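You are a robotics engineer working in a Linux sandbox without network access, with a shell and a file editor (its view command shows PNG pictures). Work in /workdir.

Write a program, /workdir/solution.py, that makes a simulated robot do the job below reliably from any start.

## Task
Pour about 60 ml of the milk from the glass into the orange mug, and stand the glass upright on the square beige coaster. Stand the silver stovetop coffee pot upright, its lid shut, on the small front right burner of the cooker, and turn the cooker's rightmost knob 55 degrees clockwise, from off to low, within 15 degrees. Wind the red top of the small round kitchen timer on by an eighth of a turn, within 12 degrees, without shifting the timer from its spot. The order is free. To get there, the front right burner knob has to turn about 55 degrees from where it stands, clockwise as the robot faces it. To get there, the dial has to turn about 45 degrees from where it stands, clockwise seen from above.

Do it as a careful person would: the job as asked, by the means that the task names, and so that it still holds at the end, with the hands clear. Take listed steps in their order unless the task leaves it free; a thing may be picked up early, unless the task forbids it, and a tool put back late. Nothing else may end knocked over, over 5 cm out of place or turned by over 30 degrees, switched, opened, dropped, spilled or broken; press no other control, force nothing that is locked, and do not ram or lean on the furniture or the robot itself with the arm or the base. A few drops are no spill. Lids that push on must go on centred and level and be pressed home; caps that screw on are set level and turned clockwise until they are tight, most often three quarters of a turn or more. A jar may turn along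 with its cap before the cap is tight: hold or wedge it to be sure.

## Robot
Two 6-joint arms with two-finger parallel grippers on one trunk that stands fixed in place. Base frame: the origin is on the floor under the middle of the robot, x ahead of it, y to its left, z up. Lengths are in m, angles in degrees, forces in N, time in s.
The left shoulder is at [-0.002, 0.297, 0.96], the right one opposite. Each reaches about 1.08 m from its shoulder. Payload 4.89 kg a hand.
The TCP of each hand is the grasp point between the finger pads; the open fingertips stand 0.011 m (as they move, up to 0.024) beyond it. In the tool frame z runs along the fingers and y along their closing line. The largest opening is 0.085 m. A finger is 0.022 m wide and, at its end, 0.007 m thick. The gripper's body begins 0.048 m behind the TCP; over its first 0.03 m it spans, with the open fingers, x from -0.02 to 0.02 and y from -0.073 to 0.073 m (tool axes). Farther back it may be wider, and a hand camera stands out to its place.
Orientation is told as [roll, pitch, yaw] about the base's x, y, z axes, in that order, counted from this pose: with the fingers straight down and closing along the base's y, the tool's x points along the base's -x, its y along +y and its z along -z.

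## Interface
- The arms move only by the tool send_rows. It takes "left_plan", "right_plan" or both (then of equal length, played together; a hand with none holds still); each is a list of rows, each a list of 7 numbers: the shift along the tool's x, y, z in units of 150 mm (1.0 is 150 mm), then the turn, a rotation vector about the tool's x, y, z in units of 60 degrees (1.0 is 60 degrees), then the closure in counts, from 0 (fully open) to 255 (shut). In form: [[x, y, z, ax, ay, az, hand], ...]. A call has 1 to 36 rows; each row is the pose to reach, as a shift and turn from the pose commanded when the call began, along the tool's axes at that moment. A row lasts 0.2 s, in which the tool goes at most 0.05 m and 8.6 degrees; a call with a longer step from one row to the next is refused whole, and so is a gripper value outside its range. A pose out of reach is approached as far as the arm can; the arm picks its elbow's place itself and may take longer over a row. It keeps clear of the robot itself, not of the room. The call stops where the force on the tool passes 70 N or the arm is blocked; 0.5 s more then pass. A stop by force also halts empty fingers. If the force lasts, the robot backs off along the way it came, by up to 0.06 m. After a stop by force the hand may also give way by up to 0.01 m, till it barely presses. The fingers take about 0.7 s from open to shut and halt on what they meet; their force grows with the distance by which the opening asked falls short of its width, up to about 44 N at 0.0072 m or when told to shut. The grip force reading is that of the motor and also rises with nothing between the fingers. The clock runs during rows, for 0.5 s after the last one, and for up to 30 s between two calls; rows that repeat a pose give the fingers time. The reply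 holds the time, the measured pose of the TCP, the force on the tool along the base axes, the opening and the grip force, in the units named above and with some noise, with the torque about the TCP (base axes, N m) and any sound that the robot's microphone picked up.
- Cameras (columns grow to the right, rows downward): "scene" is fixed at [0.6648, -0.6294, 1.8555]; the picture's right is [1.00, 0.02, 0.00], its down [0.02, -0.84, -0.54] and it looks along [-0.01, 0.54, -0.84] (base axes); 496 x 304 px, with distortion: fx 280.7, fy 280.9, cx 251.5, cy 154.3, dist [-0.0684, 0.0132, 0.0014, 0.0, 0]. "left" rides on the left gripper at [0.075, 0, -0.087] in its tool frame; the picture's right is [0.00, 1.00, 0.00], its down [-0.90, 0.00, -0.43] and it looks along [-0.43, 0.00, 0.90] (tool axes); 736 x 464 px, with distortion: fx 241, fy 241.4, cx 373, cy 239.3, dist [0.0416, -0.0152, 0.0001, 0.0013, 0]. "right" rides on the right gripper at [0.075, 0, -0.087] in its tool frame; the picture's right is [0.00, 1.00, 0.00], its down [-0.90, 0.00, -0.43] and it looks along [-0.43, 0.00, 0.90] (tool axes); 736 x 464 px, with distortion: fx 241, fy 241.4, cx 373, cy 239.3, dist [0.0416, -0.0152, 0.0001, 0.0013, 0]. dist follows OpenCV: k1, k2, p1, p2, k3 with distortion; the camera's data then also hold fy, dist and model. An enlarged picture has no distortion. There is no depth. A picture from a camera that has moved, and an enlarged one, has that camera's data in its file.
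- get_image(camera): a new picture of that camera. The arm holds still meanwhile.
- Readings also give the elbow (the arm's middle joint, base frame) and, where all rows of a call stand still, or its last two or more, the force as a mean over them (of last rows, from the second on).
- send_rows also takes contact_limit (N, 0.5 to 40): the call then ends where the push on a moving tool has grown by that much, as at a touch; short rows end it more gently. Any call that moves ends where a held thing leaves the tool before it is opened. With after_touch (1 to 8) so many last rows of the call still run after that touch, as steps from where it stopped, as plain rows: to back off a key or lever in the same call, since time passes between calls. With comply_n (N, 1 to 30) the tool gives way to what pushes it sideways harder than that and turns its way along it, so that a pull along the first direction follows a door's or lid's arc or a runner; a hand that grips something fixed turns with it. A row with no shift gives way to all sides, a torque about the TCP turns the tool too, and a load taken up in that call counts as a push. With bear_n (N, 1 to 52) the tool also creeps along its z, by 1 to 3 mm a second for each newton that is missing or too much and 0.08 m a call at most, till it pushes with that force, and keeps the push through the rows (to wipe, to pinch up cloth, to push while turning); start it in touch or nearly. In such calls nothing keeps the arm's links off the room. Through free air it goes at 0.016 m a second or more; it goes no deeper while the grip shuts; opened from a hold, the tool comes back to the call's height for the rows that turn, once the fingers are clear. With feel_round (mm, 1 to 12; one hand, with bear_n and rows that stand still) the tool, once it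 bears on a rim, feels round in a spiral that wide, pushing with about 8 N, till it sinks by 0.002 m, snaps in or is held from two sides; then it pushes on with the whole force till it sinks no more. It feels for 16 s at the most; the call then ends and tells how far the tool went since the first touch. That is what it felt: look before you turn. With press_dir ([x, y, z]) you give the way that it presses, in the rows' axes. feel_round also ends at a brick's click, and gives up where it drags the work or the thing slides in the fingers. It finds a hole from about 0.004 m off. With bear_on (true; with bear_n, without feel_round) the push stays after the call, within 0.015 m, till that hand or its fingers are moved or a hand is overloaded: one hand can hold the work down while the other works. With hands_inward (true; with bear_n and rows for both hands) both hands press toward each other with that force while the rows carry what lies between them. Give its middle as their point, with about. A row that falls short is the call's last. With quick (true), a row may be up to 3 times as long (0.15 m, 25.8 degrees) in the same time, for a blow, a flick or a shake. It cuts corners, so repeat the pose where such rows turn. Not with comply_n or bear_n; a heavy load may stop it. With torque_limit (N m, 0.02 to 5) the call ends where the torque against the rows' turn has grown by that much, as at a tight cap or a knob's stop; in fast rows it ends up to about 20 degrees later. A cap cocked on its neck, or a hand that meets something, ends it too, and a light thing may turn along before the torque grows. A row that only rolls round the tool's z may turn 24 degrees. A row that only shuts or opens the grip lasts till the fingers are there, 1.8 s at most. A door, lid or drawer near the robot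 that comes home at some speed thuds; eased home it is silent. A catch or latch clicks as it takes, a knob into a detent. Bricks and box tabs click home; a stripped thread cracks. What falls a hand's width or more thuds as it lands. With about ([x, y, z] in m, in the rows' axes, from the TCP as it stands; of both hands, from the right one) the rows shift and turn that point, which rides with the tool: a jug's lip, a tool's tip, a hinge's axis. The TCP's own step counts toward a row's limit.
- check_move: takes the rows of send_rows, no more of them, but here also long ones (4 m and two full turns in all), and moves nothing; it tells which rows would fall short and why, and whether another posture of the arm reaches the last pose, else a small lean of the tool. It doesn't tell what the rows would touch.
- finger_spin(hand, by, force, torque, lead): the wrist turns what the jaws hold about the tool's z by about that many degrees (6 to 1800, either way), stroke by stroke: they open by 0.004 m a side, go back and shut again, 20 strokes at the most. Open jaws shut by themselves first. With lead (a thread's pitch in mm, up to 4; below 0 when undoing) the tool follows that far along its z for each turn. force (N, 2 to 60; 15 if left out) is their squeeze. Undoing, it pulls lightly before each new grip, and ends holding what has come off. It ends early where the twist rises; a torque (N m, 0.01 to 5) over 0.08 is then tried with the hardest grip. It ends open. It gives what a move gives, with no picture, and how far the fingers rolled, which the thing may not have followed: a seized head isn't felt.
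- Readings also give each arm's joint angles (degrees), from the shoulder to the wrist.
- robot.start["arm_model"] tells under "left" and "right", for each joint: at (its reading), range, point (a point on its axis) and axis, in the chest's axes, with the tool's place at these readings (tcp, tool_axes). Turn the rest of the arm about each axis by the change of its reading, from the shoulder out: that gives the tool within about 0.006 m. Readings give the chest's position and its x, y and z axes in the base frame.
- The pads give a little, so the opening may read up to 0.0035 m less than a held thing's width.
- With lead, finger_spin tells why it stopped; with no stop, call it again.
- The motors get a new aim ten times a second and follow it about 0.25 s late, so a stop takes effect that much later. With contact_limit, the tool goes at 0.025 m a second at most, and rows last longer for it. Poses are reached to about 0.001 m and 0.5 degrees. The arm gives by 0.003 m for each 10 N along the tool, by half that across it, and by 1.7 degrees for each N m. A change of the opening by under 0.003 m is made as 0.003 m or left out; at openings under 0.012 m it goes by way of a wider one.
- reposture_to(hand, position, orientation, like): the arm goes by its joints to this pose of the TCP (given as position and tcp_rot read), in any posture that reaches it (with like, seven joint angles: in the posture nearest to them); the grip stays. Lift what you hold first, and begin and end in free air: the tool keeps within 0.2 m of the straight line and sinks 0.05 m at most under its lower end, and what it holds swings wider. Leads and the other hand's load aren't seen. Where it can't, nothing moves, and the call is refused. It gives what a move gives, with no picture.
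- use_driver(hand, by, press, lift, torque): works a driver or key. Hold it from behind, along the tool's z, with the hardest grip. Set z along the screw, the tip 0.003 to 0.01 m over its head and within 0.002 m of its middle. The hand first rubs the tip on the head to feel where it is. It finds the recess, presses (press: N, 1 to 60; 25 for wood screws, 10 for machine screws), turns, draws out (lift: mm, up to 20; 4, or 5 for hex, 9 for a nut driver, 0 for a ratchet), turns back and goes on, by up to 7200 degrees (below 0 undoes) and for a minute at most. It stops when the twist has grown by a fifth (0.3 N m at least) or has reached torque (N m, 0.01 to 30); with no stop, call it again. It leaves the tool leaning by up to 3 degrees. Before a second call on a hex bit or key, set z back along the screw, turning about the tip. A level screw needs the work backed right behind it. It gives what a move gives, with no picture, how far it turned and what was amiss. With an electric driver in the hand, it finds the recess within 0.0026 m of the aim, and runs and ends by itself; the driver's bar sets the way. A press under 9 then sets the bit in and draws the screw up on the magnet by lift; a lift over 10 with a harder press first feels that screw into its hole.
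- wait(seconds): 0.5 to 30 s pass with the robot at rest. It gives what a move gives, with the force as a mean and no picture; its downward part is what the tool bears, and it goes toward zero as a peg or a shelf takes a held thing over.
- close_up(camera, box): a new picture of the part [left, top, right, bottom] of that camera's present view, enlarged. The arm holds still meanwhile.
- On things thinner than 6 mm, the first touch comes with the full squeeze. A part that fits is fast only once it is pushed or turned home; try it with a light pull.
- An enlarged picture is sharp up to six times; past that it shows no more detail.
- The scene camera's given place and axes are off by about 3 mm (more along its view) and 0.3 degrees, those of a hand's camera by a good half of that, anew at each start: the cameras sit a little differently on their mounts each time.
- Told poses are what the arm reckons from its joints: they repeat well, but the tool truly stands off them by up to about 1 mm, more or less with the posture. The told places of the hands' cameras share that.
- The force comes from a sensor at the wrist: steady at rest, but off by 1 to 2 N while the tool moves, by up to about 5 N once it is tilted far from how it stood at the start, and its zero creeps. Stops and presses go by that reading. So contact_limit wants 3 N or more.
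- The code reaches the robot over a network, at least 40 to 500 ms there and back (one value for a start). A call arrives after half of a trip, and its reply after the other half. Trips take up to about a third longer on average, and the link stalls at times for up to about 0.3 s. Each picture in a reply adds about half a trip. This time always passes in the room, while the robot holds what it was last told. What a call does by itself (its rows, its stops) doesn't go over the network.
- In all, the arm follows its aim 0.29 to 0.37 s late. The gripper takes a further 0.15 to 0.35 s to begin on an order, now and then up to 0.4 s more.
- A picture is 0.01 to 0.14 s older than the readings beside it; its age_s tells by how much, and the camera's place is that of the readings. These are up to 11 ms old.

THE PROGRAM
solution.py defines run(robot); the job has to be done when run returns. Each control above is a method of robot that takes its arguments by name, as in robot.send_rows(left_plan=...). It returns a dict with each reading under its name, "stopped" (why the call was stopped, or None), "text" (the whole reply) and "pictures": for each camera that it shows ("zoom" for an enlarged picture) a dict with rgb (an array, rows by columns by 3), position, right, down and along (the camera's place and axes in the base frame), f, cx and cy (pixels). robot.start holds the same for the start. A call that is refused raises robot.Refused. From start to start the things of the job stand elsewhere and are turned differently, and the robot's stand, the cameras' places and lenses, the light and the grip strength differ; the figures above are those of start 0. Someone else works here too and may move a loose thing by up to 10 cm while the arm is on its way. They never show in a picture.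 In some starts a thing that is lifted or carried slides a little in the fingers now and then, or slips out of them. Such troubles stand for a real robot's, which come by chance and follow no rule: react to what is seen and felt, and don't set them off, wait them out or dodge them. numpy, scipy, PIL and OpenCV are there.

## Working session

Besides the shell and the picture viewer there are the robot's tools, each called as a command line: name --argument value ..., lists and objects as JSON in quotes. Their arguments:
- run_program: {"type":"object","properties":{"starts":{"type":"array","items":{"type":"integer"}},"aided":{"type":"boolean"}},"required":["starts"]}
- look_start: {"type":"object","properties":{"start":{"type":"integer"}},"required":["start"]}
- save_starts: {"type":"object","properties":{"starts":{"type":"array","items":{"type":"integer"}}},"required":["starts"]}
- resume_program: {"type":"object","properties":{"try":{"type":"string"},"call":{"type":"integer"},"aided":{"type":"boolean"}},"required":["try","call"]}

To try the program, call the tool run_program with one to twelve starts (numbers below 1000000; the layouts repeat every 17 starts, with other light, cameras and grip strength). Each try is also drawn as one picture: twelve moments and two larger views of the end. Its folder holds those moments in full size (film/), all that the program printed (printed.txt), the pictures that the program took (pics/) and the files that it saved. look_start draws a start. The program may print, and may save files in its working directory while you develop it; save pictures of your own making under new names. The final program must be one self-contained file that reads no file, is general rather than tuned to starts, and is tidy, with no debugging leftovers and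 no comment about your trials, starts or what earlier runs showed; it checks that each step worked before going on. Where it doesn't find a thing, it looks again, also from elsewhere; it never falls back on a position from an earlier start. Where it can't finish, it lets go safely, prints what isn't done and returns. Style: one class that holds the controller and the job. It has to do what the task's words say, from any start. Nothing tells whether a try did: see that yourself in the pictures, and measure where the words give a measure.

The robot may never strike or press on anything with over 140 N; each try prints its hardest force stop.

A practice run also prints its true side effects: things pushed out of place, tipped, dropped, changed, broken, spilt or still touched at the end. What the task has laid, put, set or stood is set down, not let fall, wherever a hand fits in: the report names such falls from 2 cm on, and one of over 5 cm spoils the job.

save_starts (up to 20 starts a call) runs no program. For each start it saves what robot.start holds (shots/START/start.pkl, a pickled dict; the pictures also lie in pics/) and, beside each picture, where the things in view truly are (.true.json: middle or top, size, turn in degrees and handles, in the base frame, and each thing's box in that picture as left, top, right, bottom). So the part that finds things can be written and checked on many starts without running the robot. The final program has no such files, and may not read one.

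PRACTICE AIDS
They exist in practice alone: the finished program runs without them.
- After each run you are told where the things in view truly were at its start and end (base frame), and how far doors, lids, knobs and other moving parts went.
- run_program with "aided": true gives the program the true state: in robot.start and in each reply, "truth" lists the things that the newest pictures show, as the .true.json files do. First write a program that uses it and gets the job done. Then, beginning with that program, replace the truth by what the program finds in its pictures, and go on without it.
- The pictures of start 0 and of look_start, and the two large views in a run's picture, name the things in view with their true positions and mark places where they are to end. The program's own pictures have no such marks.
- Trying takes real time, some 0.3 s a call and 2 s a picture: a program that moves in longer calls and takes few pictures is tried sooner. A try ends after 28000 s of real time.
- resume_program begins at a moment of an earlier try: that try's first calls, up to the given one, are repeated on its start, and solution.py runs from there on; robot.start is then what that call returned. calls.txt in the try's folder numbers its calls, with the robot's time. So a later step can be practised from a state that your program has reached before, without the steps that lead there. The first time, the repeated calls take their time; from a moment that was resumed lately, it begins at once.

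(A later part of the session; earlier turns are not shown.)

```bash
cd /workdir; cat -n dev/p_ctl.py
```

```text
     1	
     2	
     3	class KitchenJob:
     4	    """Controller for the two arms, and the job that they do."""
     5	
     6	    def __init__(self, robot):
     7	        self.robot = robot
     8	        self.state = robot.start
     9	        self.gap = {hand: OPEN for hand in HANDS}
    10	        self.width = {hand: OPEN for hand in HANDS}
    11	        self.cameras = {}
    12	        self.camera_error = {camera: np.zeros(3) for camera in CAMERAS}
    13	        self.burner = None
    14	        self.things = {}
    15	        self.held = {}
    16	        self.least_room = 0.0
    17	        self.milk, self.milk_at_first = [], None
    18	        self.knob_at = self.wound = 0.0
    19	
    20	    # ---------------------------------------------------------------- moving
    21	
    22	    def pose(self, hand):
    23	        turn = Rotation.from_euler("xyz", self.state[hand + "_tcp_rot"], degrees=True)
    24	        return frame(self.state[hand + "_position"], turn.as_matrix() @ FINGERS_DOWN)
    25	
    26	    def sideways(self, hand):
    27	        """Whether the wrist is in its posture for side grasps, and not in that for grasps from above."""
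    28	        return self.state[hand + "_joint angles"][5] < 0
    29	
    30	    def follow(self, hand, poses, **options):
    31	        """Plays the poses, a row each. Returns whether a touch that was asked for ended them."""
    32	        for part in np.array_split(poses, (len(poses) + 35) // 36):
    33	            steps = np.linalg.inv(self.pose(hand)) @ part
    34	            turns = np.degrees(Rotation.from_matrix(steps[:, :3, :3]).as_rotvec())
    35	            closure = np.full(len(steps), round(255 * (1 - self.gap[hand] / OPEN)))
    36	            rows = np.c_[steps[:, :3, 3] / 0.15, turns / 60, closure].tolist()
    37	            self.state = self.robot.send_rows(**{hand + "_plan": rows}, **options)
    38	            if self.state["stopped"] and "contact_limit" in options:
    39	                return True
    40	            if self.state["stopped"]:
    41	                raise RuntimeError(self.state["stopped"])
    42	        return False
    43	
    44	    def move(self, hand, *poses, **pace):
    45	        self.follow(hand, through([self.pose(hand), *poses], **pace))
    46	
    47	    def feel(self, hand, goal):
    48	        """Creeps to a pose. Returns whether a touch ended the move."""
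    49	        return self.follow(hand, line(self.pose(hand), goal, step=0.004), contact_limit=4)
    50	
    51	    def set_gap(self, hand, gap):
    52	        self.gap[hand] = gap
    53	        self.follow(hand, self.pose(hand)[None])
    54	
    55	    def grips(self, hand):
    56	        """Whether the fingers are shut on something as wide as was expected."""
    57	        return abs(self.state[hand + "_finger_gap"] - self.width[hand]) < 0.005
    58	
    59	    def travel(self, hand, goal):
    60	        """Goes to a pose by a way that is clear of everything known."""
    61	        room, stations = self.route(hand, self.pose(hand), goal, self.sideways(hand))
    62	        if room < min(self.clearance(hand, self.pose(hand)[None], self.sideways(hand))[0] - 0.003, 0):
    63	            raise RuntimeError(f"the {hand} arm has no clear way")
    64	        self.move(hand, *stations, **(dict(step=0.03, turn=7.0, eased=True) if hand in self.held else {}))
    65	        if np.linalg.norm((self.pose(hand) - goal)[:3, 3]) > 0.01:
    66	            raise RuntimeError(f"the {hand} arm fell short")
    67	
    68	    @staticmethod
    69	    def rest_pose(hand, sideways):
    70	        """A pose in free air; the one with the fingers down overlooks the worktop."""
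    71	        side = 1 if hand == "left" else -1
    72	        if sideways:
    73	            return frame([0.56, 0.42 * side, 1.24], side_axes(-12 * side, 25))
    74	        return frame([0.45, 0.22 * side - 0.05, 1.3], spin(LEFT, -28) @ FINGERS_DOWN)
    75	
    76	    def rest(self, hand, sideways=False):
    77	        """Takes the hand to free air, and there into the wanted posture."""
    78	        here = self.rest_pose(hand, self.sideways(hand))
    79	        if abs(self.pose(hand) - here).max() > 0.02:
    80	            self.travel(hand, here)
    81	        if self.sideways(hand) != sideways:
    82	            goal = self.rest_pose(hand, sideways)
    83	            joints = self.arm(hand, goal[None], sideways)[0][0]
    84	            angles = Rotation.from_matrix(goal[:3, :3] @ FINGERS_DOWN).as_euler("xyz", degrees=True)
    85	            self.state = self.robot.reposture_to(hand=hand, position=goal[:3, 3].tolist(), orientation=angles.tolist(),
    86	                                                 like=np.insert(joints, 2, 0.0).tolist())
    87	            if self.state["stopped"] or self.sideways(hand) != sideways:
    88	                raise RuntimeError(f"the {hand} arm did not change its posture")
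    89	
    90	    # ------------------------------------------------------- keeping clear
    91	
    92	    def arm(self, hand, poses, sideways):
    93	        """For each tool pose: the joint angles, the degrees left to a limit, and the arm as balls."""
    94	        model = self.robot.start["arm_model"][hand]
    95	        side = 1 if hand == "left" else -1
    96	        base = np.array(model["point"][0]) + self.robot.start["chest position"]
    97	        tool_x, tool_z = poses[:, :3, 0], poses[:, :3, 2]
    98	        wrist = poses[:, :3, 3] - TOOL_LENGTH * tool_z - base
    99	        span = np.hypot(wrist[:, 0], wrist[:, 1])
   100	        pan = azimuth_of(wrist) + side * np.degrees(np.arcsin(np.minimum(WRIST_OFFSET / span, 1)))
   101	        out, inward = heading(pan), heading(pan - 90 * side)
   102	        bend = np.arccos(np.clip((tool_z * inward).sum(1), -1, 1)) * (-1 if sideways else 1)
   103	        dip = np.arctan2(-(tool_z * out).sum(1) * np.sign(bend), -tool_z[:, 2] * np.sign(bend))
   104	        link = np.cos(dip)[:, None] * out - np.sin(dip)[:, None] * UP
   105	        joint = wrist - WRIST_LINK * link
   106	        ahead, above = (joint * out).sum(1), joint[:, 2]
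   107	        cosine = (ahead ** 2 + above ** 2 - UPPER_ARM ** 2 - FOREARM ** 2) / (2 * UPPER_ARM * FOREARM)
   108	        flex = np.arccos(np.clip(cosine, -1, 1))
   109	        lean = np.arctan2(ahead, above) - np.arctan2(FOREARM * np.sin(flex), UPPER_ARM + FOREARM * np.cos(flex))
   110	        roll = np.arctan2(side * (np.cross(tool_z, link) * tool_x).sum(1), -(link * tool_x).sum(1))
   111	        angles = np.c_[-side * pan, np.degrees(np.c_[lean, flex, lean + flex - dip, bend, roll])]
   112	        angles[:, 3] = (angles[:, 3] + 76) % 360 - 76
   113	        low, high = np.delete(model["range"], 2, 0).T
   114	        slack = np.c_[angles - low - 2, high - angles - 2, angles[:, 2] - 8, 74 - abs(abs(angles[:, 4]) - 90),
   115	                      1000 * (span - WRIST_OFFSET - 0.025)].min(1)
   116	        elbow = UPPER_ARM * (np.sin(lean)[:, None] * out + np.cos(lean)[:, None] * UP)
   117	        fore = joint - 0.127 * inward
   118	        links = [(0.138 * inward, elbow + 0.138 * inward, 0.058, 8), (-0.15 * UP + 0 * out, 0 * out, 0.07, 2),
   119	                 (elbow + 0.007 * inward, fore, 0.045, 9), (fore - 0.02 * inward, joint, 0.043, 4),
   120	                 (joint, wrist + 0.015 * link, 0.043, 4), (wrist - 0.02 * tool_z, wrist + 0.09 * tool_z, 0.042, 4)]
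   121	        centres = np.concatenate([np.linspace(a, b, count, axis=1) for a, b, _, count in links], 1) + base
   122	        return angles, slack, centres, np.concatenate([[radius] * count for _, _, radius, count in links])
   123	
   124	    def body(self, hand, poses, sideways, gap):
   125	        """Arm and hand as balls, and the room that is left to the arm's own limits and links."""
   126	        _, slack, arm, arm_radii = self.arm(hand, poses, sideways)
   127	        fingers = hand_balls(gap)
   128	        centres = np.concatenate([arm, apply(poses, fingers[:, :3])], 1)
   129	        radii = np.r_[arm_radii, fingers[:, 3]]
   130	        room = 0.002 * slack
   131	        for first, second in ((slice(0, 10), slice(23, 35)), (slice(10, 22), slice(31, 33))):
   132	            between = np.linalg.norm(centres[:, first, None] - centres[:, None, second], axis=-1)
   133	            room = np.minimum(room, (between - radii[first, None] - radii[second]).min((1, 2)))
   134	        return centres, radii, room
   135	
   136	    def standing(self):
   137	        carried = [name for name, _ in self.held.values()]
   138	        return [name for name in self.things if name not in carried]
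   139	
   140	    def solids(self, names):
   141	        """The named things as rows of (x, y, radius, foot, top) in the base frame."""
   142	        rows = [np.zeros((0, 5))]
   143	        for name in names:
   144	            parts, pose = np.array(SOLIDS[name], float), self.things[name]
   145	            rows.append(np.c_[apply(pose, parts[:, :3] * [1, 1, 0])[:, :2], parts[:, 2], parts[:, 3:] + pose[2, 3]])
   146	        return np.concatenate(rows)
   147	
   148	    @staticmethod
   149	    def from_solids(centres, radii, solids):
   150	        least = np.ones(len(centres))
   151	        for x, y, radius, foot, top in solids:
   152	            beside = np.hypot(centres[..., 0] - x, centres[..., 1] - y) - radius
   153	            over = np.maximum(centres[..., 2] - top, foot - centres[..., 2])
   154	            between = np.hypot(np.maximum(beside, 0), np.maximum(over, 0)) + np.minimum(np.maximum(beside, over), 0)
   155	            least = np.minimum(least, (between - radii).min(1))
   156	        return least
   157	
   158	    def from_furniture(self, centres, radii, boxes):
   159	        least = np.ones(len(centres))
   160	        for low, high in boxes + self.burner * [1, 1, 0]:
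   161	            outside = np.maximum(low - centres, centres - high)
   162	            between = np.linalg.norm(np.maximum(outside, 0), axis=-1) + np.minimum(outside.max(-1), 0)
   163	            least = np.minimum(least, (between - radii).min(1))
   164	        return least
   165	
   166	    def clearance(self, hand, poses, sideways, load=None, gap=None, ignore=(), handles=True, landing=False, at_panel=False):
   167	        """The room left round the arm at each pose, in metres.
   168	
   169	        load is a thing's name and its pose in the tool frame; a gap stands for an empty hand. Of the things in ignore
   170	        only the handles count. landing lets the load meet its support, at_panel the fingers the cooker's panel.
   171	        """
   172	        if gap is None:
   173	            gap = self.state[hand + "_finger_gap"] if hand in self.held or not load else 0.07
   174	            load = load or self.held.get(hand)
   175	        centres, radii, room = self.body(hand, poses, sideways, gap)
   176	        names = [name for name in self.standing() if not (load and name == load[0])]
   177	        parts = [self.solids([name])[[handles and part[0] > 0 for part in SOLIDS[name]]] for name in names if name in ignore]
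   178	        names = [name for name in names if name not in ignore]
   179	        room = np.minimum(room, self.from_solids(centres, radii, np.concatenate([self.solids(names), *parts])))
   180	        boxes = np.delete(FURNITURE, [3, 4], 0) if at_panel else FURNITURE
   181	        room = np.minimum(room, self.from_furniture(centres, radii, boxes))
   182	        other = HANDS[hand == "left"]
   183	        there, sizes, _ = self.body(other, self.pose(other)[None], self.sideways(other), OPEN)
   184	        between = np.linalg.norm(centres[:, 6::2, None] - there[0, 6::2], axis=-1)
   185	        room = np.minimum(room, (between - radii[6::2, None] - sizes[6::2]).min((1, 2)) - 0.02)
   186	        if load:
   187	            balls = load_balls(load[0])
   188	            centres = apply(poses @ load[1], balls[:, :3])
   189	            solids = self.solids([name for name in names if not (landing and name == "coaster")])
   190	            room = np.minimum(room, self.from_solids(centres, balls[:, 3], solids))
   191	            room = np.minimum(room, self.from_furniture(centres, balls[:, 3], FURNITURE[3 if landing else 0:]))
   192	        return room
   193	
   194	    def route(self, hand, start, goal, sideways, **how):
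   195	        """The lowest way between two poses that gains good room soon after its ends: its least room, and its stations."""
   196	        ends = self.clearance(hand, np.array([start, goal]), sideways, **how) - 0.002
   197	        ways = [[goal]]
   198	        for height in np.arange(0.08, 0.38, 0.02):
   199	            if COUNTER + height > min(start[2, 3], goal[2, 3]):
   200	                first, last = (shifted(pose, UP * max(COUNTER + height - pose[2, 3], 0)) for pose in (start, goal))
   201	                ways.append([first, last, goal])
   202	        for way in ways[:0:-3]:
   203	            middle = line(way[0], way[1], step=0.01)
   204	            middle = middle[len(middle) // 2]
   205	            detours = shifted(middle, 0.1 * AHEAD), shifted(middle, -0.1 * AHEAD), turned(middle, middle[:3, 3], UP, 180)
   206	            ways += [[way[0], detour, *way[1:]] for detour in detours]
   207	        best = (-np.inf, -1.0, None)
   208	        for way in ways:
   209	            poses = through([start, *way], step=0.02)
   210	            room = self.clearance(hand, poses, sideways, **how)
   211	            away = apart(poses[:, None], np.array([start, goal]))
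   212	            spare = (room - np.minimum((ends + 0.3 * away).min(1), 0.022)).min()
   213	            if spare > best[0]:
   214	                best = (spare, room.min(), way)
   215	            if spare >= 0:
   216	                break
   217	        return best[1:]
   218	
   219	    # -------------------------------------------------------------- planning
   220	
   221	    def choose(self, hand, sideways, entries, rooms, costs, what, start=None, **how):
   222	        """The index of the roomiest cheap candidate whose entry pose can be got to."""
   223	        if start is None:
   224	            start = self.pose(hand) if self.sideways(hand) == sideways else self.rest_pose(hand, sideways)
   225	        order = np.argsort(np.exp(-np.clip(rooms, -0.05, 1) / 0.012) + costs)
   226	        for index in order[rooms[order] > self.least_room][:10]:
   227	            if self.route(hand, start, entries[index], sideways, **how)[0] > 0.002:
   228	                return index
   229	        raise RuntimeError(f"there is no room to {what}")
   230	
   231	    def bearing(self, hand, point):
   232	        """The azimuth in which the arm reaches most easily for a point."""
   233	        return azimuth_of(point - self.robot.start["arm_model"][hand]["point"][0])
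   234	
   235	    def plan_grasp(self, hand, name, height, out, pitch, handles=True):
   236	        """The best tool pose for a kind of side grasp, in the thing's own frame."""
   237	        thing, turns = self.things[name], np.arange(-85, 86, 5.0)
   238	        azimuths = self.bearing(hand, thing[:3, 3]) - azimuth_of(thing[:3, 0]) + turns
   239	        grasps = frame(height * UP - out * heading(azimuths), side_axes(azimuths, pitch))
   240	        rooms = [self.clearance(hand, backed(thing @ grasps, by), True, gap=OPEN, ignore=[name], handles=handles)
   241	                 for by in (0, 0.025, 0.05, 0.08, 0.12)]
   242	        return grasps[self.choose(hand, True, backed(thing @ grasps, 0.12), np.min(rooms, 0), 0.0015 * abs(turns),
   243	                                  f"take the {name}", gap=OPEN)]
   244	
   245	    def plan_swing(self, hand, carrier):
   246	        """A grasp of the pot's handle from above, and the turn after which the carrier's hand can get at the pot's waist."""
   247	        pot, grasp = self.things["pot"], frame(HANDLE_GRIP, spin(UP, 180) @ FINGERS_DOWN)
   248	        fingers = azimuth_of(self.plan_grasp(carrier, "pot", *GRASPS["pot"][0][:3], handles=False)[:3, 2])
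   249	        turns, rooms = (fingers + np.arange(-60, 61, 30) + 180) % 360 - 180, []
   250	        for turn in turns:
   251	            poses = turned(pot @ grasp, pot[:3, 3], UP, np.linspace(0, turn, 13))
   252	            ends = np.concatenate([backed(poses[[0, -1]], by) for by in (0, 0.06, 0.12)])
   253	            rooms.append(min(self.clearance(hand, poses, False, ("pot", np.linalg.inv(grasp)), HANDLE_WIDTH, landing=True).min(),
   254	                             self.clearance(hand, ends, False, gap=OPEN, ignore=["pot"], handles=False).min()))
   255	        entries = np.array([backed(pot @ grasp, 0.12)] * len(turns))
   256	        return grasp, turns[self.choose(hand, False, entries, np.array(rooms), 0.005 * abs(turns), "turn the pot", gap=OPEN)]
   257	
   258	    def plan_set_down(self, hand, load, spot, start):
   259	        """The best tool pose for standing the load on a spot."""
   260	        poses = frame(spot, spin(UP, np.arange(0, 360, 5.0))) @ np.linalg.inv(load[1])
   261	        off = abs((azimuth_of(poses[:, :3, 2]) - self.bearing(hand, spot) + 180) % 360 - 180)
   262	        poses, off = poses[off < 95], off[off < 95]
   263	        hovers = shifted(poses, LIFTS[load[0]])
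   264	        rooms = [self.clearance(hand, part, True, load, landing=True) for part in (poses, hovers)]
   265	        rooms += [self.clearance(hand, backed(poses, by), True, gap=OPEN, ignore=[load[0]], handles=False)
   266	                  for by in (0, 0.06, 0.12)]
   267	        return poses[self.choose(hand, True, hovers, np.min(rooms, 0), 0.0015 * off, f"set down the {load[0]}", start,
   268	                                 load=load)]
   269	
   270	    def pour_poses(self, grip, azimuth, towards, tilts, onset):
   271	        """Tool poses that bring the glass to the mug and tip it toward an azimuth, its lip as low as it can be.
   272	
   273	        Also returns how far the lip has to be raised at the onset of the flow for glass and hand to clear everything.
   274	        """
   275	        way, held, steps = heading(towards), np.linalg.inv(grip), np.arange(0, 101, 2.5)
   276	        upright = spin(UP, azimuth - azimuth_of(held[:3, 2]))
   277	        lip = upright.T @ way * outer_radius(GLASS_TOP) + UP * GLASS_TOP
   278	
   279	        def poses(spots, angles):
   280	            axes = spin(np.cross(UP, way), angles) @ upright
   281	            return frame(spots - axes @ lip, axes) @ held
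   282	
   283	        short = LIP_SHORT + 0.1 * np.clip(1 - steps / (onset - 12), 0, 1)
   284	        aside = LIP_ASIDE * np.sin(np.radians(towards - azimuth)) ** 7 * np.cross(UP, way)
   285	        spots = self.things["mug"][:3, 3] + UP * (MUG_TOP + 0.012) - short[:, None] * way + aside
   286	        glass = load_balls("glass")
   287	        balls = np.r_[np.c_[apply(grip, glass[:, :3]), glass[:, 3]], hand_balls(0.064)]
   288	        centres, lift = apply(poses(spots, steps), balls[:, :3]), 0.025 * (steps < 10)
   289	        for name in set(self.standing()) - {"glass", "coaster"}:
   290	            keep = balls[:, 3] + (0.008 if name == "mug" else 0.02)
   291	            for x, y, radius, _, top in self.solids([name]):
   292	                beside = np.maximum(np.hypot(centres[..., 0] - x, centres[..., 1] - y) - radius, 0)
   293	                need = top + np.sqrt(np.maximum(keep ** 2 - beside ** 2, 0)) - centres[..., 2]
   294	                lift = np.maximum(lift, np.where(beside < keep, need, 0).max(1))
   295	        lift = np.maximum.accumulate(lift[::-1])[::-1]
   296	        spots = np.column_stack([np.interp(tilts, steps, column) for column in (spots + lift[:, None] * UP).T])
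   297	        return poses(spots, tilts), np.interp(onset, steps, lift)
   298	
   299	    def plan_pour(self, hand, grip, onset, end, start):
   300	        """The best tool azimuth and direction for pouring."""
   301	        easy = self.bearing(hand, self.things["mug"][:3, 3])
   302	        turns, sides = (grid.ravel() for grid in np.meshgrid(np.arange(-40, 41, 10.0), np.r_[40:91:10, -90:-39:10]))
   303	        options = np.c_[easy + turns, easy + turns + sides]
   304	        plans = [self.pour_poses(grip, *option, np.linspace(0, end, 8), onset) for option in options]
   305	        poses, lifts = (np.array(part) for part in zip(*plans))
   306	        rooms = self.clearance(hand, poses.reshape(-1, 4, 4), True, ("glass", grip), ignore=["mug"], handles=False)
   307	        rooms = np.minimum(rooms.reshape(len(options), -1).min(1), 0.05 - lifts)
   308	        costs = 0.001 * abs(turns) + 25 * lifts + 0.002 * abs(sides)
   309	        return options[self.choose(hand, True, poses[:, 0], rooms, costs, "pour", start, load=("glass", grip))]
   310	
   311	    @staticmethod
   312	    def knob_pose(knob, pitch, turn):
   313	        """The tool pose that holds the knob's bar when that has turned so far."""
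   314	        axes = side_axes(0, pitch)
   315	        back = 0.024 + 0.011 * np.tan(np.radians(pitch))
   316	        return turned(frame(knob + 0.0105 * AHEAD - back * axes[:, 2], axes), knob, AHEAD, turn)
   317	
   318	    def plan_knob(self, hand, knob):
   319	        """The best pitch of the fingers for turning the knob."""
   320	        pitches = np.arange(0, 33, 8.0)
   321	        poses = np.array([self.knob_pose(knob, pitch, np.arange(0, 61, 15)) for pitch in pitches])
   322	        rooms = np.array([self.clearance(hand, np.r_[turning, backed(turning, 0.06)], True, gap=KNOB_GAP, at_panel=True).min()
   323	                          for turning in poses])
   324	        return pitches[self.choose(hand, True, backed(poses[:, 0], 0.06), rooms, 0.008 * pitches, "turn the knob", gap=KNOB_GAP)]
   325	
   326	    def dial_pose(self, yaw):
   327	        return frame(self.things["timer"][:3, 3] + DIAL_GRIP * UP, spin(UP, yaw) @ FINGERS_DOWN)
   328	
   329	    def plan_dial(self, hand, wanted, turn):
   330	        """The yaw of the hand, near the wanted one, from which it can turn the timer's top."""
   331	        yaws = np.arange(-180, 180, 10.0)
   332	        rooms = [self.clearance(hand, backed(self.dial_pose(yaws - turn * share), by), False, gap=OPEN, ignore=["timer"])
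   333	                 for share in (0, 0.25, 0.5, 0.75, 1) for by in (0, 0.08)]
   334	        return yaws[self.choose(hand, False, backed(self.dial_pose(yaws), 0.08), np.min(rooms, 0), 0.006 * abs((yaws - wanted + 180) % 360 - 180),
   335	                                "wind the timer", gap=OPEN)]
```

```bash
cd /workdir; cat -n dev/p_see.py
```

```text
     1	
     2	    # ---------------------------------------------------------------- seeing
     3	
     4	    def calibrate(self):
     5	        """Notes each camera's lens and mount; the fingers in its picture tell how far off a hand's camera sits."""
     6	        for camera in CAMERAS:
     7	            view = prepare(self.robot.start["pictures"][camera], np.zeros(3))
     8	            mount = frame(view["eye"], view["axes"].T)
     9	            if camera in HANDS:
    10	                edges = strokes(apply(self.pose(camera), np.r_[HAND_EDGES, HAND_EDGES * [1, -1, 1]]), 8)
    11	                error, match = best_of(lambda errors, slack: edge_match(
    12	                    view, *(points - (errors @ view["axes"])[:, None] for points in edges), slack),
    13	                    np.zeros(3), [0.0075] * 3, [0.0015] * 3, 0.0002)
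    14	                self.camera_error[camera] = error * (match > 0.4)
    15	                mount = np.linalg.inv(self.pose(camera)) @ mount
    16	            self.cameras[camera] = (mount, view["lens"], view["shades"].shape[1::-1])
    17	
    18	    def align_scene(self):
    19	        """Tells how far off the fixed camera sits, by the things that the hands' cameras have seen from nearer by."""
    20	        for view in self.overview(["scene"]).values():
    21	            error, match = best_of(lambda errors, slack: sum(
    22	                likeness(view, name, shifted(pose, -errors @ view["axes"]), slack) for name, pose in self.things.items()),
    23	                np.zeros(3), [0.024] * 3, [0.003, 0.003, 0.008])
    24	            self.camera_error["scene"] += error * (match > 1)
    25	
    26	    def camera_pose(self, camera):
    27	        mount = self.cameras[camera][0]
    28	        return self.pose(camera) @ mount if camera in HANDS else mount
    29	
    30	    def look(self, camera, middle, reach, blur=0.9):
    31	        """An enlarged view of a box in space; None if the camera does not show it."""
    32	        place, (_, lens, size) = self.camera_pose(camera), self.cameras[camera]
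    33	        corners = middle + reach * np.array(list(product((-1, 1), repeat=3)))
    34	        pixels = project({"eye": place[:3, 3], "axes": place[:3, :3].T, "lens": lens}, corners)
    35	        box = np.clip(np.r_[pixels.min(0), pixels.max(0)], 0, size * 2).astype(int)
    36	        if (box[2:] - box[:2]).min() < 20 or ((corners - place[:3, 3]) @ place[:3, 2]).max() < 0.05:
    37	            return None
    38	        picture = self.robot.close_up(camera=camera, box=box.tolist())["pictures"]["zoom"]
    39	        return prepare(picture, self.camera_error[camera], blur)
    40	
    41	    def look_at(self, camera, name, pose):
    42	        """An enlarged view of a thing; None also if an arm is in the way."""
    43	        parts = np.array(SOLIDS[name])
    44	        width, height = (parts[:, 0] + parts[:, 2]).max(), parts[:, 4].max()
    45	        middle = pose[:3, 3] + height / 2 * pose[:3, 2]
    46	        sight = np.linspace(self.camera_pose(camera)[:3, 3], middle, 60)
    47	        for hand in HANDS:
    48	            _, _, centres, radii = self.arm(hand, self.pose(hand)[None], self.sideways(hand))
    49	            if (np.linalg.norm(sight[:, None] - centres, axis=-1) < radii).any():
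    50	                return None
    51	        return self.look(camera, middle, np.array([width, width, height / 2]) + 0.012, 1.8)
    52	
    53	    def overview(self, cameras=CAMERAS):
    54	        """The worktop as each camera shows it."""
    55	        middle, reach = np.r_[self.burner[:2] + WORKTOP_MIDDLE, COUNTER + 0.05], np.r_[WORKTOP_REACH, 0.05]
    56	        views = {camera: self.look(camera, middle, reach) for camera in cameras}
    57	        return {camera: view for camera, view in views.items() if view}
    58	
    59	    def find_cooker(self):
    60	        """Finds the front right burner by the pattern of all four."""
    61	        views = [prepare(self.robot.get_image(camera=hand)["pictures"][hand], self.camera_error[hand]) for hand in HANDS]
    62	        views.append(prepare(self.robot.start["pictures"]["scene"], np.zeros(3)))
    63	        found, match = best_of(lambda places, slack: sum(
    64	            share * likeness(view, "cooker", frame(places), slack) for share, view in zip((0.5, 0.3, 0.2), views)),
    65	            [0.6, 0.3, BURNER_TOP], [0.3, 0.4, 0], [0.008] * 3)
    66	        if match > 0.15:
    67	            self.burner = found
    68	
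    69	    @staticmethod
    70	    def fit(name, view, pose, reach, coloured=True):
    71	        """How well the view shows a thing that stands near a pose, and where."""
    72	        def poses(values):
    73	            return frame(values[..., :3], spin(UP, values[..., 3]))
    74	
    75	        values, match = best_of(lambda values, slack: likeness(view, name, poses(values), slack, coloured),
    76	                                np.r_[pose[:3, 3], azimuth_of(pose[:3, 0])], [reach, reach, 0, 12 * (name == "coaster")],
    77	                                [0.002] * 3 + [3])
    78	        return match, poses(values)
    79	
    80	    def inspect(self, name, pose):
    81	        """Looks closely at a likely place of a thing: how well each camera sees it, and where the best placed one does."""
    82	        close = [view for view in (self.look_at(camera, name, pose) for camera in CAMERAS) if view]
    83	        if not close:
    84	            return np.zeros(1), pose
    85	        matches, poses = map(np.array, zip(*(self.fit(name, view, pose, 0.012) for view in close)))
    86	        rays = np.array([view["eye"] for view in close]) - pose[:3, 3]
    87	        trust = matches * (matches >= 0.7 * matches.max()) * rays[:, 2] / (rays ** 2).sum(1)
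    88	        return matches, with_handle(name, close, poses[trust.argmax()])
    89	
    90	    def upright(self, name, places, yaws):
    91	        """The poses of a thing that stands at these places, on whatever is there."""
    92	        heights = np.full(places.shape[:-1], COUNTER)
    93	        for low, high in FURNITURE[1:3] + self.burner * [1, 1, 0]:
    94	            heights = np.where(((places > low[:2]) & (places < high[:2])).all(-1), high[2], heights)
    95	        if name == "glass" and "coaster" in self.things:
    96	            heights += COASTER_TOP * (np.linalg.norm(places - self.things["coaster"][:2, 3], axis=-1) < 0.045)
    97	        return frame(np.concatenate([places, heights[..., None]], -1), spin(UP, yaws))
    98	
    99	    def find(self, name, views, middle, reach):
   100	        """Searches a part of the worktop for a thing. A known thing keeps its place unless it is seen better at another."""
   101	        known = self.things.get(name)
   102	        others = self.solids([other for other in self.standing() if other != name and {other, name} != {"glass", "coaster"}])
   103	
   104	        def score(values, slack):
   105	            poses = self.upright(name, values[:, :2], values[:, 2])
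   106	            free = self.from_solids(poses[:, None, :3, 3] + 0.003 * UP, 0, others) > 0.5 * SOLIDS[name][0][2]
   107	            free &= (name == "pot") | (values[:, 1] < self.burner[1] - COOKER_SIDE)
   108	            return free * np.mean([likeness(view, name, poses, slack) for view in views.values()], 0)
   109	
   110	        reach = np.r_[reach, 45 if name == "coaster" else 0]
   111	        places, matches = peaks(score, np.r_[middle, 0], reach, np.array([0.006, 0.006, 15]), 3)
   112	        poses = self.upright(name, places[:, :2], places[:, 2])
   113	        if known is not None and apart(poses[0], known) < MOVED:
   114	            return
   115	        sights = [self.inspect(name, pose) for pose in poses[matches > max(0.7 * matches[0], 0.05)]]
   116	        sights = [sight for sight in sights if recognised(name, sight[0])]
   117	        if sights and known is not None:
   118	            sights.append(self.inspect(name, known))
   119	        if sights:
   120	            pose = max(sights, key=lambda sight: sight[0].sum())[1]
   121	            if known is None or apart(pose, known) > MOVED:
   122	                self.things[name] = pose
   123	
   124	    def survey(self, *names):
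   125	        """Searches for what is not known yet, from one lookout after another, till the named things are."""
   126	        for shift in LOOKOUTS:
   127	            if self.burner is not None and all(name in self.things for name in names):
   128	                break
   129	            for hand in HANDS[::1 if shift[1] > 0 else -1]:
   130	                self.move(hand, shifted(self.rest_pose(hand, False), shift))
   131	            if self.burner is None:
   132	                self.find_cooker()
   133	            if self.burner is not None:
   134	                views = self.overview()
   135	                for name in SOLIDS:
   136	                    if name not in self.things:
   137	                        self.find(name, views, self.burner[:2] + WORKTOP_MIDDLE, WORKTOP_REACH)
   138	        if self.burner is None:
   139	            raise RuntimeError("the cooker was not found")
   140	        for hand in HANDS:
   141	            self.rest(hand)
   142	
   143	    def watch(self):
   144	        """Looks the worktop over, and returns whether anything has been moved."""
   145	        before, views = dict(self.things), self.overview()
   146	        for name in self.standing():
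   147	            self.find(name, views, before[name][:2, 3], [0.126, 0.126])
   148	        return any(apart(before[name], self.things[name]) > MOVED for name in before)
   149	
   150	    def review(self):
   151	        """Measures each thing anew near its last place, and searches the whole worktop for those that are not there."""
   152	        self.watch()
   153	        names = self.standing()
   154	        for name in names:
   155	            matches, self.things[name] = self.inspect(name, self.things[name])
   156	            if matches.max() < FAINT:
   157	                del self.things[name]
   158	        self.survey(*names)
   159	
   160	    def spot(self, hand, name):
   161	        """Measures a thing from close by with the hand's own camera. Returns that view, or None if it is not there."""
   162	        view = self.look_at(hand, name, self.things[name])
   163	        if view is None:
   164	            return None
   165	        (match, pose), (farther, _) = (self.fit(name, view, self.things[name], reach, False) for reach in (0.016, 0.05))
   166	        if match < max(FAINT, farther - 0.1):
   167	            return None
   168	        self.things[name] = pose
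   169	        if name == "glass":
   170	            self.note_milk(view, pose)
   171	        return view
   172	
   173	    def check_load(self, hand):
   174	        """Makes sure that the load is still held, and returns whether it has slid in the fingers."""
   175	        name, grip = self.held[hand]
   176	        if not self.grips(hand):
   177	            raise RuntimeError(f"the {name} has slipped out of the fingers")
   178	        if name != "glass":
   179	            return False
   180	        view = self.look_at(hand, name, self.pose(hand) @ grip)
   181	        ways = np.array([np.cross(LEFT, grip[:3, 2]), LEFT, grip[:3, 2]])
   182	
   183	        def grips(values):
   184	            return frame(np.zeros(3), spin(LEFT, values[..., 3])) @ shifted(grip, values[..., :3] @ ways)
   185	
   186	        def score(values, slack):
   187	            """The glass tapers, so the fingers' gap has to agree with the height at which they hold it."""
   188	            poses = grips(values)
   189	            width = 2 * outer_radius(np.linalg.inv(poses)[:, 2, 3]) + 0.0004
   190	            misfit = np.maximum(abs(self.state[hand + "_finger_gap"] - width) - 0.0011, 0)
   191	            return likeness(view, name, self.pose(hand) @ poses, slack, False) - 300 * misfit - 0.012 * abs(values[:, 3])
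   192	
   193	        near, match = best_of(score, np.zeros(4), [0.003, 0.001, 0.002, 1], [0.001, 0.001, 0.001, 1])
   194	        far, better = best_of(score, [0, near[1], -0.01, 0], [0.004, 0, 0.026, 6], [0.002, 0.002, 0.002, 2])
   195	        ends = apply(np.array([grip, grips(far)]), np.array([0 * UP, GLASS_TOP * UP]))
   196	        slid = better > match + 0.08 and np.linalg.norm(ends[1] - ends[0], axis=1).max() > 0.005
   197	        if slid:
   198	            self.held[hand] = (name, grips(far))
   199	        self.note_milk(view, self.pose(hand) @ grips(far if slid else near))
   200	        return slid
   201	
   202	    def note_milk(self, view, pose):
   203	        """Reads the milk's level, unless the glass is tilted or the camera looks into it too steeply."""
   204	        milk, match = milk_seen(view, pose)
   205	        if match > 0.2 and pose[2, 2] > 0.998 and unit(view["eye"] - pose[:3, 3] - 0.05 * UP)[2] < 0.87:
   206	            self.milk.append(milk)
   207	
   208	    def read_knob(self, hand, knob):
   209	        """Notes the knob's angle, clockwise from off, and returns where the middle of its bar is."""
   210	        view = self.look(hand, knob, np.full(3, 0.03))
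   211	        values, match = best_of(
   212	            lambda values, slack: likeness(view, "knob", frame(values[:, :3], spin(AHEAD, values[:, 3]) @ KNOB_AXES), slack),
   213	            np.r_[knob, 70], [0.006, 0.016, 0.002, 85], [0.002, 0.002, 0.002, 5])
   214	        if match < FAINT:
   215	            raise RuntimeError("the knob was not recognised")
   216	        self.knob_at = values[3]
   217	        return values[:3]
```

```bash
cd /workdir; cat -n dev/p_job.py
```

```text
     1	
     2	    # -------------------------------------------------------------- handling
     3	
     4	    def need(self, *names):
     5	        self.survey(*names)
     6	        for name in names:
     7	            if name not in self.things:
     8	                raise RuntimeError(f"the {name} was not found")
     9	
    10	    def expect(self, hand, name):
    11	        """Measures a thing from close by; it has to be about where the plan had it."""
    12	        planned = self.things[name]
    13	        view = self.spot(hand, name)
    14	        if view is None or apart(planned, self.things[name]) > MOVED:
    15	            raise RuntimeError(f"the {name} is not where it was")
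    16	        return view
    17	
    18	    def grip(self, hand, name, pose, width):
    19	        """Creeps to the pose and shuts the fingers on a thing."""
    20	        if self.feel(hand, pose):
    21	            raise RuntimeError(f"the fingers met something on their way to the {name}")
    22	        if name == "glass":
    23	            self.expect(hand, name)
    24	        self.width[hand] = width
    25	        self.set_gap(hand, 0.0)
    26	        if not self.grips(hand):
    27	            raise RuntimeError(f"the fingers missed the {name}")
    28	
    29	    def let_go(self, hand, back):
    30	        """Opens the fingers and draws them back."""
    31	        self.set_gap(hand, min(self.state[hand + "_finger_gap"] + 0.024, OPEN))
    32	        if hand in self.held:
    33	            name, grip = self.held.pop(hand)
    34	            pose = self.pose(hand) @ grip
    35	            self.things[name] = self.upright(name, pose[:2, 3], azimuth_of(pose[:3, 0]))
    36	        self.move(hand, backed(self.pose(hand), back), step=0.03, eased=True)
    37	
    38	    def target(self, name):
    39	        return self.burner if name == "pot" else self.things["coaster"][:3, 3] + COASTER_TOP * UP
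    40	
    41	    def delivered(self, name):
    42	        known = name in self.standing() and (name == "pot" or "coaster" in self.things)
    43	        return known and apart(self.things[name], frame(self.target(name))) < 0.014
    44	
    45	    def plan_carry(self, name):
    46	        """The hand, the grasp and its width with which a thing can be taken to where it belongs, and whether it can pour.
    47	
    48	        A grasp that cannot pour will do only if there is no other, and to move the glass to the coaster for a new one.
    49	        """
    50	        pouring = name == "glass" and self.milk_owed() > 0
    51	        for must_pour in (True, False) if pouring and not self.delivered(name) else (pouring,):
    52	            for height, out, pitch, width in GRASPS[name]:
    53	                for hand in HANDS[::1 if name == "pot" else -1]:
    54	                    with suppress(RuntimeError):
    55	                        grasp = self.plan_grasp(hand, name, height, out, pitch)
    56	                        grip, start = np.linalg.inv(grasp), shifted(self.things[name] @ grasp, LIFTS[name])
    57	                        self.plan_set_down(hand, (name, grip), self.target(name), start)
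    58	                        if must_pour:
    59	                            self.plan_pour(hand, grip, 48, 74, start)
    60	                        return hand, grasp, width, must_pour
    61	        raise RuntimeError(f"there is no room to handle the {name}")
    62	
    63	    def take(self, name, hand, grasp, width):
    64	        """Grips a thing, looking again and again on the way."""
    65	        self.rest(hand, sideways=grasp[2, 2] > -0.9)
    66	        self.gap[hand] = OPEN
    67	        self.travel(hand, backed(self.things[name] @ grasp, 0.12))
    68	        if self.watch():
    69	            raise RuntimeError("something has been moved")
    70	        for near in (0.07, 0.06):
    71	            self.expect(hand, name)
    72	            way = through([self.pose(hand), *(backed(self.things[name] @ grasp, by) for by in (near, 0))], step=0.01)
    73	            if self.clearance(hand, way, self.sideways(hand), ignore=[name], handles=False).min() < 0:
    74	                raise RuntimeError(f"the way to the {name} is not clear")
    75	            self.move(hand, backed(self.things[name] @ grasp, near), step=0.025)
    76	        self.grip(hand, name, self.things[name] @ grasp, width)
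    77	        self.held[hand] = (name, np.linalg.inv(self.pose(hand)) @ self.things[name])
    78	        self.least_room = min(ROOM_BY_ROUND)
    79	
    80	    def lift(self, hand):
    81	        self.move(hand, shifted(self.pose(hand), LIFTS[self.held[hand][0]]), step=0.02, eased=True)
    82	        self.check_load(hand)
    83	
    84	    def lower(self, hand, pose):
    85	        """Lowers the load till it touches, and lets go. A touch that comes too early has to be felt thrice.
    86	
    87	        The load has then slid, and the opened fingers go on down, since the pot's wide top would stick between them.
    88	        """
    89	        for _ in range(3):
    90	            self.feel(hand, shifted(pose, -0.04 * UP))
    91	            if self.pose(hand)[2, 3] < pose[2, 3] + 0.004:
    92	                break
    93	        else:
    94	            self.set_gap(hand, OPEN)
    95	            self.move(hand, pose, step=0.004)
    96	        self.let_go(hand, 0.12)
    97	
    98	    def deliver(self, hand):
    99	        """Stands the load where it belongs, with a look on the way before the hand hides that place."""
   100	        name = self.held[hand][0]
   101	        for _ in range(5):
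   102	            pose = self.plan_set_down(hand, self.held[hand], self.target(name), self.pose(hand))
   103	            hover = shifted(pose, LIFTS[name])
   104	            way = through([self.pose(hand), *self.route(hand, self.pose(hand), hover, True)[1]], step=0.01)
   105	            for station in *way[apart(way, hover) > 0.12][-1:], hover:
   106	                self.travel(hand, station)
   107	                if any([self.check_load(hand), self.watch()]):
   108	                    break
   109	            else:
   110	                self.lower(hand, pose)
   111	                self.expect(hand, name)
   112	                return
   113	        raise RuntimeError(f"the {name} could not be set down")
   114	
   115	    def put_aside(self, hand):
   116	        """Stands the load on a free spot near where it was taken from, or failing that right below the hand."""
   117	        name, grip = self.held[hand]
   118	        places = self.things[name][:2, 3] + np.mgrid[-0.2:0.21:0.04, -0.2:0.21:0.04].reshape(2, -1).T
   119	        spots = self.upright(name, places, np.zeros(len(places)))
   120	        level = (abs(places - self.burner[:2] - WORKTOP_MIDDLE + [0, 0.14]) < WORKTOP_REACH - [0.04, 0.2]).all(1)
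   121	        free = self.from_solids(spots[:, None, :3, 3], SOLIDS[name][0][2], self.solids(self.standing())) > 0.005
   122	        spots = spots[free & (level | (apart(spots, self.things[name]) < 0.01))]
   123	        for spot in spots[np.argsort(apart(spots, self.things[name]))][:20]:
   124	            with suppress(RuntimeError):
   125	                pose = self.plan_set_down(hand, (name, grip), spot[:3, 3], self.pose(hand))
   126	                self.travel(hand, shifted(pose, LIFTS[name]))
   127	                break
   128	        else:
   129	            load = self.pose(hand) @ grip
   130	            pose = self.upright(name, load[:2, 3], azimuth_of(load[:3, 0])) @ np.linalg.inv(grip)
   131	        self.lower(hand, pose)
   132	
   133	    def recover(self):
   134	        """Frees the hands, takes them to their lookouts and looks at everything anew."""
   135	        self.least_room = min(ROOM_BY_ROUND)
   136	        for hand in HANDS:
   137	            if hand in self.held and self.grips(hand) and self.sideways(hand):
   138	                self.put_aside(hand)
   139	            elif hand in self.held or self.clearance(hand, self.pose(hand)[None], self.sideways(hand))[0] < 0.025:
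   140	                self.let_go(hand, 0.08)
   141	            self.rest(hand)
   142	        self.review()
   143	
   144	    # ---------------------------------------------------------------- the job
   145	
   146	    def swing_pot(self):
   147	        """Turns the pot where it stands, so that its handle is out of the way. The handle alone would not hold it level."""
   148	        for carrier, hand in product(HANDS, HANDS):
   149	            with suppress(RuntimeError):
   150	                grasp, turn = self.plan_swing(hand, carrier)
   151	                break
   152	        else:
   153	            raise RuntimeError("there is no room to handle the pot")
   154	        self.take("pot", hand, grasp, HANDLE_WIDTH)
   155	        turns = np.linspace(0, turn, int(abs(turn) / 5) + 2)
   156	        self.follow(hand, turned(self.pose(hand), self.things["pot"][:3, 3], UP, turns))
   157	        self.let_go(hand, 0.12)
   158	        self.rest(hand)
   159	        self.review()
   160	
   161	    def place_pot(self):
   162	        self.need("pot")
   163	        try:
   164	            hand, grasp, width, _ = self.plan_carry("pot")
   165	        except RuntimeError:
   166	            self.swing_pot()
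   167	            self.need("pot")
   168	            hand, grasp, width, _ = self.plan_carry("pot")
   169	        self.take("pot", hand, grasp, width)
   170	        self.lift(hand)
   171	        self.deliver(hand)
   172	
   173	    def milk_owed(self):
   174	        """The millilitres that are still to go into the mug; none once it is about enough."""
   175	        if self.milk_at_first is None:
   176	            return POUR_ML
   177	        owed = POUR_ML - (self.milk_at_first - np.median(self.milk)) if self.milk else 0
   178	        return owed if owed > 9 else 0
   179	
   180	    def pour(self, hand):
   181	        """Tips the glass over the mug just so far and so long that what is owed runs out.
   182	
   183	        Returns False, with nothing poured, if the glass has slid or something has been moved meanwhile.
   184	        """
   185	        if not self.milk:
   186	            raise RuntimeError("the milk's level was not seen")
   187	        milk, grip = np.median(self.milk), self.held[hand][1]
   188	        onset, end = tilt_that_keeps(milk), tilt_that_keeps(milk - self.milk_owed() - 1.7 * np.sqrt(self.milk_owed()))
   189	        option = self.plan_pour(hand, grip, onset, end, self.pose(hand))
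   190	
   191	        def poses(*tilts):
   192	            return self.pour_poses(grip, *option, np.hstack(tilts), onset)[0]
   193	
   194	        self.travel(hand, poses(0)[0])
   195	        if any([self.check_load(hand), self.watch()]):
   196	            return False
   197	        mug = self.things["mug"]
   198	        if self.spot(hand, "mug") is None and not recognised("mug", self.inspect("mug", mug)[0]):
   199	            raise RuntimeError("the mug is not where it was")
   200	        self.things["mug"] = (mug + self.things["mug"]) / 2
   201	        ready = onset - 10
   202	        tipping = ready * (1 - np.cos(np.linspace(0, np.pi, 16))) / 2
   203	        self.move(hand, poses(0)[0], eased=True)
   204	        self.follow(hand, poses(tipping))
   205	        if any([self.check_load(hand), self.watch()]):
   206	            return False
   207	        if self.milk_at_first is None:
   208	            self.milk_at_first = milk
   209	        self.milk = []
   210	        self.follow(hand, poses(np.linspace(ready, end, 13), [end] * 8, np.linspace(end, ready, 7)[1:], [ready] * 3))
   211	        self.follow(hand, poses(tipping[::-1], [0] * 6))
   212	        self.check_load(hand)
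   213	        return True
   214	
   215	    def serve_milk(self):
   216	        self.need("glass", "mug", "coaster")
   217	        hand, grasp, width, can_pour = self.plan_carry("glass")
   218	        self.take("glass", hand, grasp, width)
   219	        self.lift(hand)
   220	        for _ in range(5):
   221	            if not can_pour or not self.milk_owed() or self.pour(hand):
   222	                break
   223	        self.deliver(hand)
   224	
   225	    def turn_knob(self):
   226	        hand, knob = "left", self.burner + KNOB_FROM_BURNER
   227	        pitch = self.plan_knob(hand, knob)
   228	        self.rest(hand, True)
   229	        self.gap[hand] = KNOB_GAP
   230	        self.travel(hand, backed(self.knob_pose(knob, pitch, self.knob_at), 0.06))
   231	        knob = self.read_knob(hand, knob)
   232	        for _ in range(3):
   233	            if abs(self.knob_at - KNOB_TURN) > 7:
   234	                grasp = self.knob_pose(knob, pitch, self.knob_at)
   235	                self.move(hand, backed(grasp, 0.035))
   236	                self.grip(hand, "knob", grasp, KNOB_WIDTH)
   237	                self.follow(hand, self.knob_pose(knob, pitch, np.r_[np.linspace(self.knob_at, KNOB_TURN + 1, 14)]))
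   238	                self.let_go(hand, 0.06)
   239	                self.read_knob(hand, knob)
   240	
   241	    def sight_timer(self, hand, yaw):
   242	        """Looks at the timer's side from above and a little aside."""
   243	        pose = backed(self.dial_pose(yaw), 0.08)
   244	        self.travel(hand, shifted(pose, 0.06 * pose[:3, 0]))
   245	        return timer_side(self.expect(hand, "timer"), self.things["timer"])
   246	
   247	    def twist_dial(self, hand, yaw, turn):
   248	        """Turns the timer's top clockwise, pressing down so that its base stays put."""
   249	        yaw = self.plan_dial(hand, yaw, turn)
   250	        self.travel(hand, backed(self.dial_pose(yaw), 0.08))
   251	        self.expect(hand, "timer")
   252	        self.move(hand, backed(self.dial_pose(yaw), 0.04))
   253	        self.grip(hand, "timer", self.dial_pose(yaw), DIAL_WIDTH)
   254	        self.follow(hand, np.array([self.pose(hand)] * 5), bear_n=15)
   255	        turns = np.r_[0, np.linspace(0, -turn, 12), -turn]
   256	        self.follow(hand, turned(self.pose(hand), self.pose(hand)[:3, 3], UP, turns), bear_n=15)
   257	        self.wound += turn
   258	        self.let_go(hand, 0.08)
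   259	
   260	    def wind_timer(self):
   261	        self.need("timer")
   262	        hand = "left" if self.things["timer"][1, 3] > -0.05 else "right"
   263	        for by in (0, -95, 95, 170):
   264	            yaw = self.plan_dial(hand, self.bearing(hand, self.things["timer"][:3, 3]) + by, 0)
   265	            before, wound = self.sight_timer(hand, yaw), self.wound
   266	            if before[1] is not None:
   267	                break
   268	        for _ in range(3):
   269	            if abs(self.wound - TIMER_TURN) > 6:
   270	                self.twist_dial(hand, yaw, TIMER_TURN + 2 - self.wound)
   271	                self.wound = wound + timer_wound(before, self.sight_timer(hand, yaw), self.wound - wound)
   272	
   273	    def left_to_do(self):
   274	        """What is not done yet, each with the step that does it."""
   275	        checks = [("the coffee pot is not on its burner", self.place_pot, self.delivered("pot")),
   276	                  ("the milk is not poured", self.serve_milk, not self.milk_owed()),
   277	                  ("the glass is not on the coaster", self.serve_milk, self.delivered("glass")),
   278	                  ("the knob is not at low", self.turn_knob, abs(self.knob_at - KNOB_TURN) < 10),
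   279	                  ("the timer is not wound", self.wind_timer, abs(self.wound - TIMER_TURN) < 8)]
   280	        return {what: step for what, step, done in checks if not done}
   281	
   282	    def attempt(self, step):
   283	        """Does a step, takes the hands away and looks at the result; after a trouble, gets ready for another go."""
   284	        try:
   285	            step()
   286	            for hand in HANDS:
   287	                self.gap[hand] = OPEN
   288	                self.rest(hand)
   289	            self.watch()
   290	        except (RuntimeError, self.robot.Refused) as trouble:
   291	            print(f"Trouble: {trouble}.")
   292	            self.recover()
   293	
   294	    def work(self):
   295	        """Goes through the open steps in rounds, asking for less room in each. The timer runs down, so it comes last."""
   296	        self.calibrate()
   297	        self.survey(*SOLIDS)
   298	        self.align_scene()
   299	        carrying = [self.place_pot, self.serve_milk]
   300	        for steps in carrying, [self.turn_knob, *carrying], [self.wind_timer]:
   301	            for room, step in product(ROOM_BY_ROUND, steps):
   302	                if step in self.left_to_do().values():
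   303	                    self.least_room = room
   304	                    self.attempt(step)
   305	
   306	
   307	def run(robot):
   308	    job = KitchenJob(robot)
   309	    try:
   310	        job.work()
   311	    except (RuntimeError, robot.Refused) as trouble:
   312	        print(f"Giving up: {trouble}.")
   313	    undone = job.left_to_do()
   314	    print(f"Not done: {'; '.join(undone)}." if undone else "The job is done.")
```

```bash
cd /workdir; awk 'length>120 {print FILENAME":"FNR": "length": "$0}' dev/p_*.py; cat dev/ed.py; cp -r dev /tmp/dev_backup_2300
```

```text
dev/p_ctl.py:166: 124:     def clearance(self, hand, poses, sideways, load=None, gap=None, ignore=(), handles=True, landing=False, at_panel=False):
dev/p_ctl.py:177: 125:         parts = [self.solids([name])[[handles and part[0] > 0 for part in SOLIDS[name]]] for name in names if name in ignore]
dev/p_ctl.py:195: 122:         """The lowest way between two poses that gains good room soon after its ends: its least room, and its stations."""
dev/p_ctl.py:205: 121:             detours = shifted(middle, 0.1 * AHEAD), shifted(middle, -0.1 * AHEAD), turned(middle, middle[:3, 3], UP, 180)
dev/p_ctl.py:246: 125:         """A grasp of the pot's handle from above, and the turn after which the carrier's hand can get at the pot's waist."""
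dev/p_ctl.py:253: 129:             rooms.append(min(self.clearance(hand, poses, False, ("pot", np.linalg.inv(grasp)), HANDLE_WIDTH, landing=True).min(),
dev/p_ctl.py:256: 125:         return grasp, turns[self.choose(hand, False, entries, np.array(rooms), 0.005 * abs(turns), "turn the pot", gap=OPEN)]
dev/p_ctl.py:322: 126:         rooms = np.array([self.clearance(hand, np.r_[turning, backed(turning, 0.06)], True, gap=KNOB_GAP, at_panel=True).min()
dev/p_ctl.py:324: 129:         return pitches[self.choose(hand, True, backed(poses[:, 0], 0.06), rooms, 0.008 * pitches, "turn the knob", gap=KNOB_GAP)]
dev/p_ctl.py:332: 121:         rooms = [self.clearance(hand, backed(self.dial_pose(yaws - turn * share), by), False, gap=OPEN, ignore=["timer"])
dev/p_ctl.py:334: 146:         return yaws[self.choose(hand, False, backed(self.dial_pose(yaws), 0.08), np.min(rooms, 0), 0.006 * abs((yaws - wanted + 180) % 360 - 180),
dev/p_eye.py:132: 125:         step = lightness(view, apply(poses, square * 0.06)) - lightness(view, apply(poses, square * 0.04 + UP * COASTER_TOP))
dev/p_eye.py:178: 122:     """The timer's side unrolled, degree by degree: the scale on its top, and the azimuth of its mark (None if hidden)."""
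dev/p_head.py:170: 121:         balls += [(x, side * (half + 0.004), z + reach, 0.005) for x in (-0.007, 0.007) for z in (0.007, -0.003, -0.013)]
dev/p_job.py:46: 122:         """The hand, the grasp and its width with which a thing can be taken to where it belongs, and whether it can pour.
dev/p_job.py:147: 124:         """Turns the pot where it stands, so that its handle is out of the way. The handle alone would not hold it level."""
dev/p_job.py:295: 121:         """Goes through the open steps in rounds, asking for less room in each. The timer runs down, so it comes last."""
dev/p_prof.py:20: 121: # Where a thing's colour is probed (height, distance from its axis toward the eye), and the least and most redness there.
dev/p_prof.py:27: 123:            "pot": (0.008, [(0.053, 0, 0.141), (0.074, 0, 0.138), (0.078, 0, 0.122), (0.079, 0, 0.108), (0.079, 0, 0.094)])}
dev/p_see.py:22: 122:                 likeness(view, name, shifted(pose, -errors @ view["axes"]), slack) for name, pose in self.things.items()),
dev/p_see.py:61: 121:         views = [prepare(self.robot.get_image(camera=hand)["pictures"][hand], self.camera_error[hand]) for hand in HANDS]
dev/p_see.py:76: 121:                                 np.r_[pose[:3, 3], azimuth_of(pose[:3, 0])], [reach, reach, 0, 12 * (name == "coaster")],
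dev/p_see.py:81: 123:         """Looks closely at a likely place of a thing: how well each camera sees it, and where the best placed one does."""
dev/p_see.py:100: 124:         """Searches a part of the worktop for a thing. A known thing keeps its place unless it is seen better at another."""
dev/p_see.py:102: 125:         others = self.solids([other for other in self.standing() if other != name and {other, name} != {"glass", "coaster"}])
dev/p_see.py:191: 121:             return likeness(view, name, self.pose(hand) @ poses, slack, False) - 300 * misfit - 0.012 * abs(values[:, 3])
dev/p_see.py:212: 125:             lambda values, slack: likeness(view, "knob", frame(values[:, :3], spin(AHEAD, values[:, 3]) @ KNOB_AXES), slack),
def sub(path, old, new, n=1):
    s=open(path).read(); assert s.count(old)>=1, (path, old); open(path,'w').write(s.replace(old,new) if n==0 else s.replace(old,new,n))
def between(path, a, b, new):
    s=open(path).read(); i=s.index(a); j=s.index(b,i) if b else len(s); open(path,'w').write(s[:i]+new+s[j:])
H,P,E,C,S,J=[f'/workdir/dev/p_{n}.py' for n in ('head','prof','eye','ctl','see','job')]
X='/workdir/dev/x_log.py'; F='/workdir/dev/fake.py'
```

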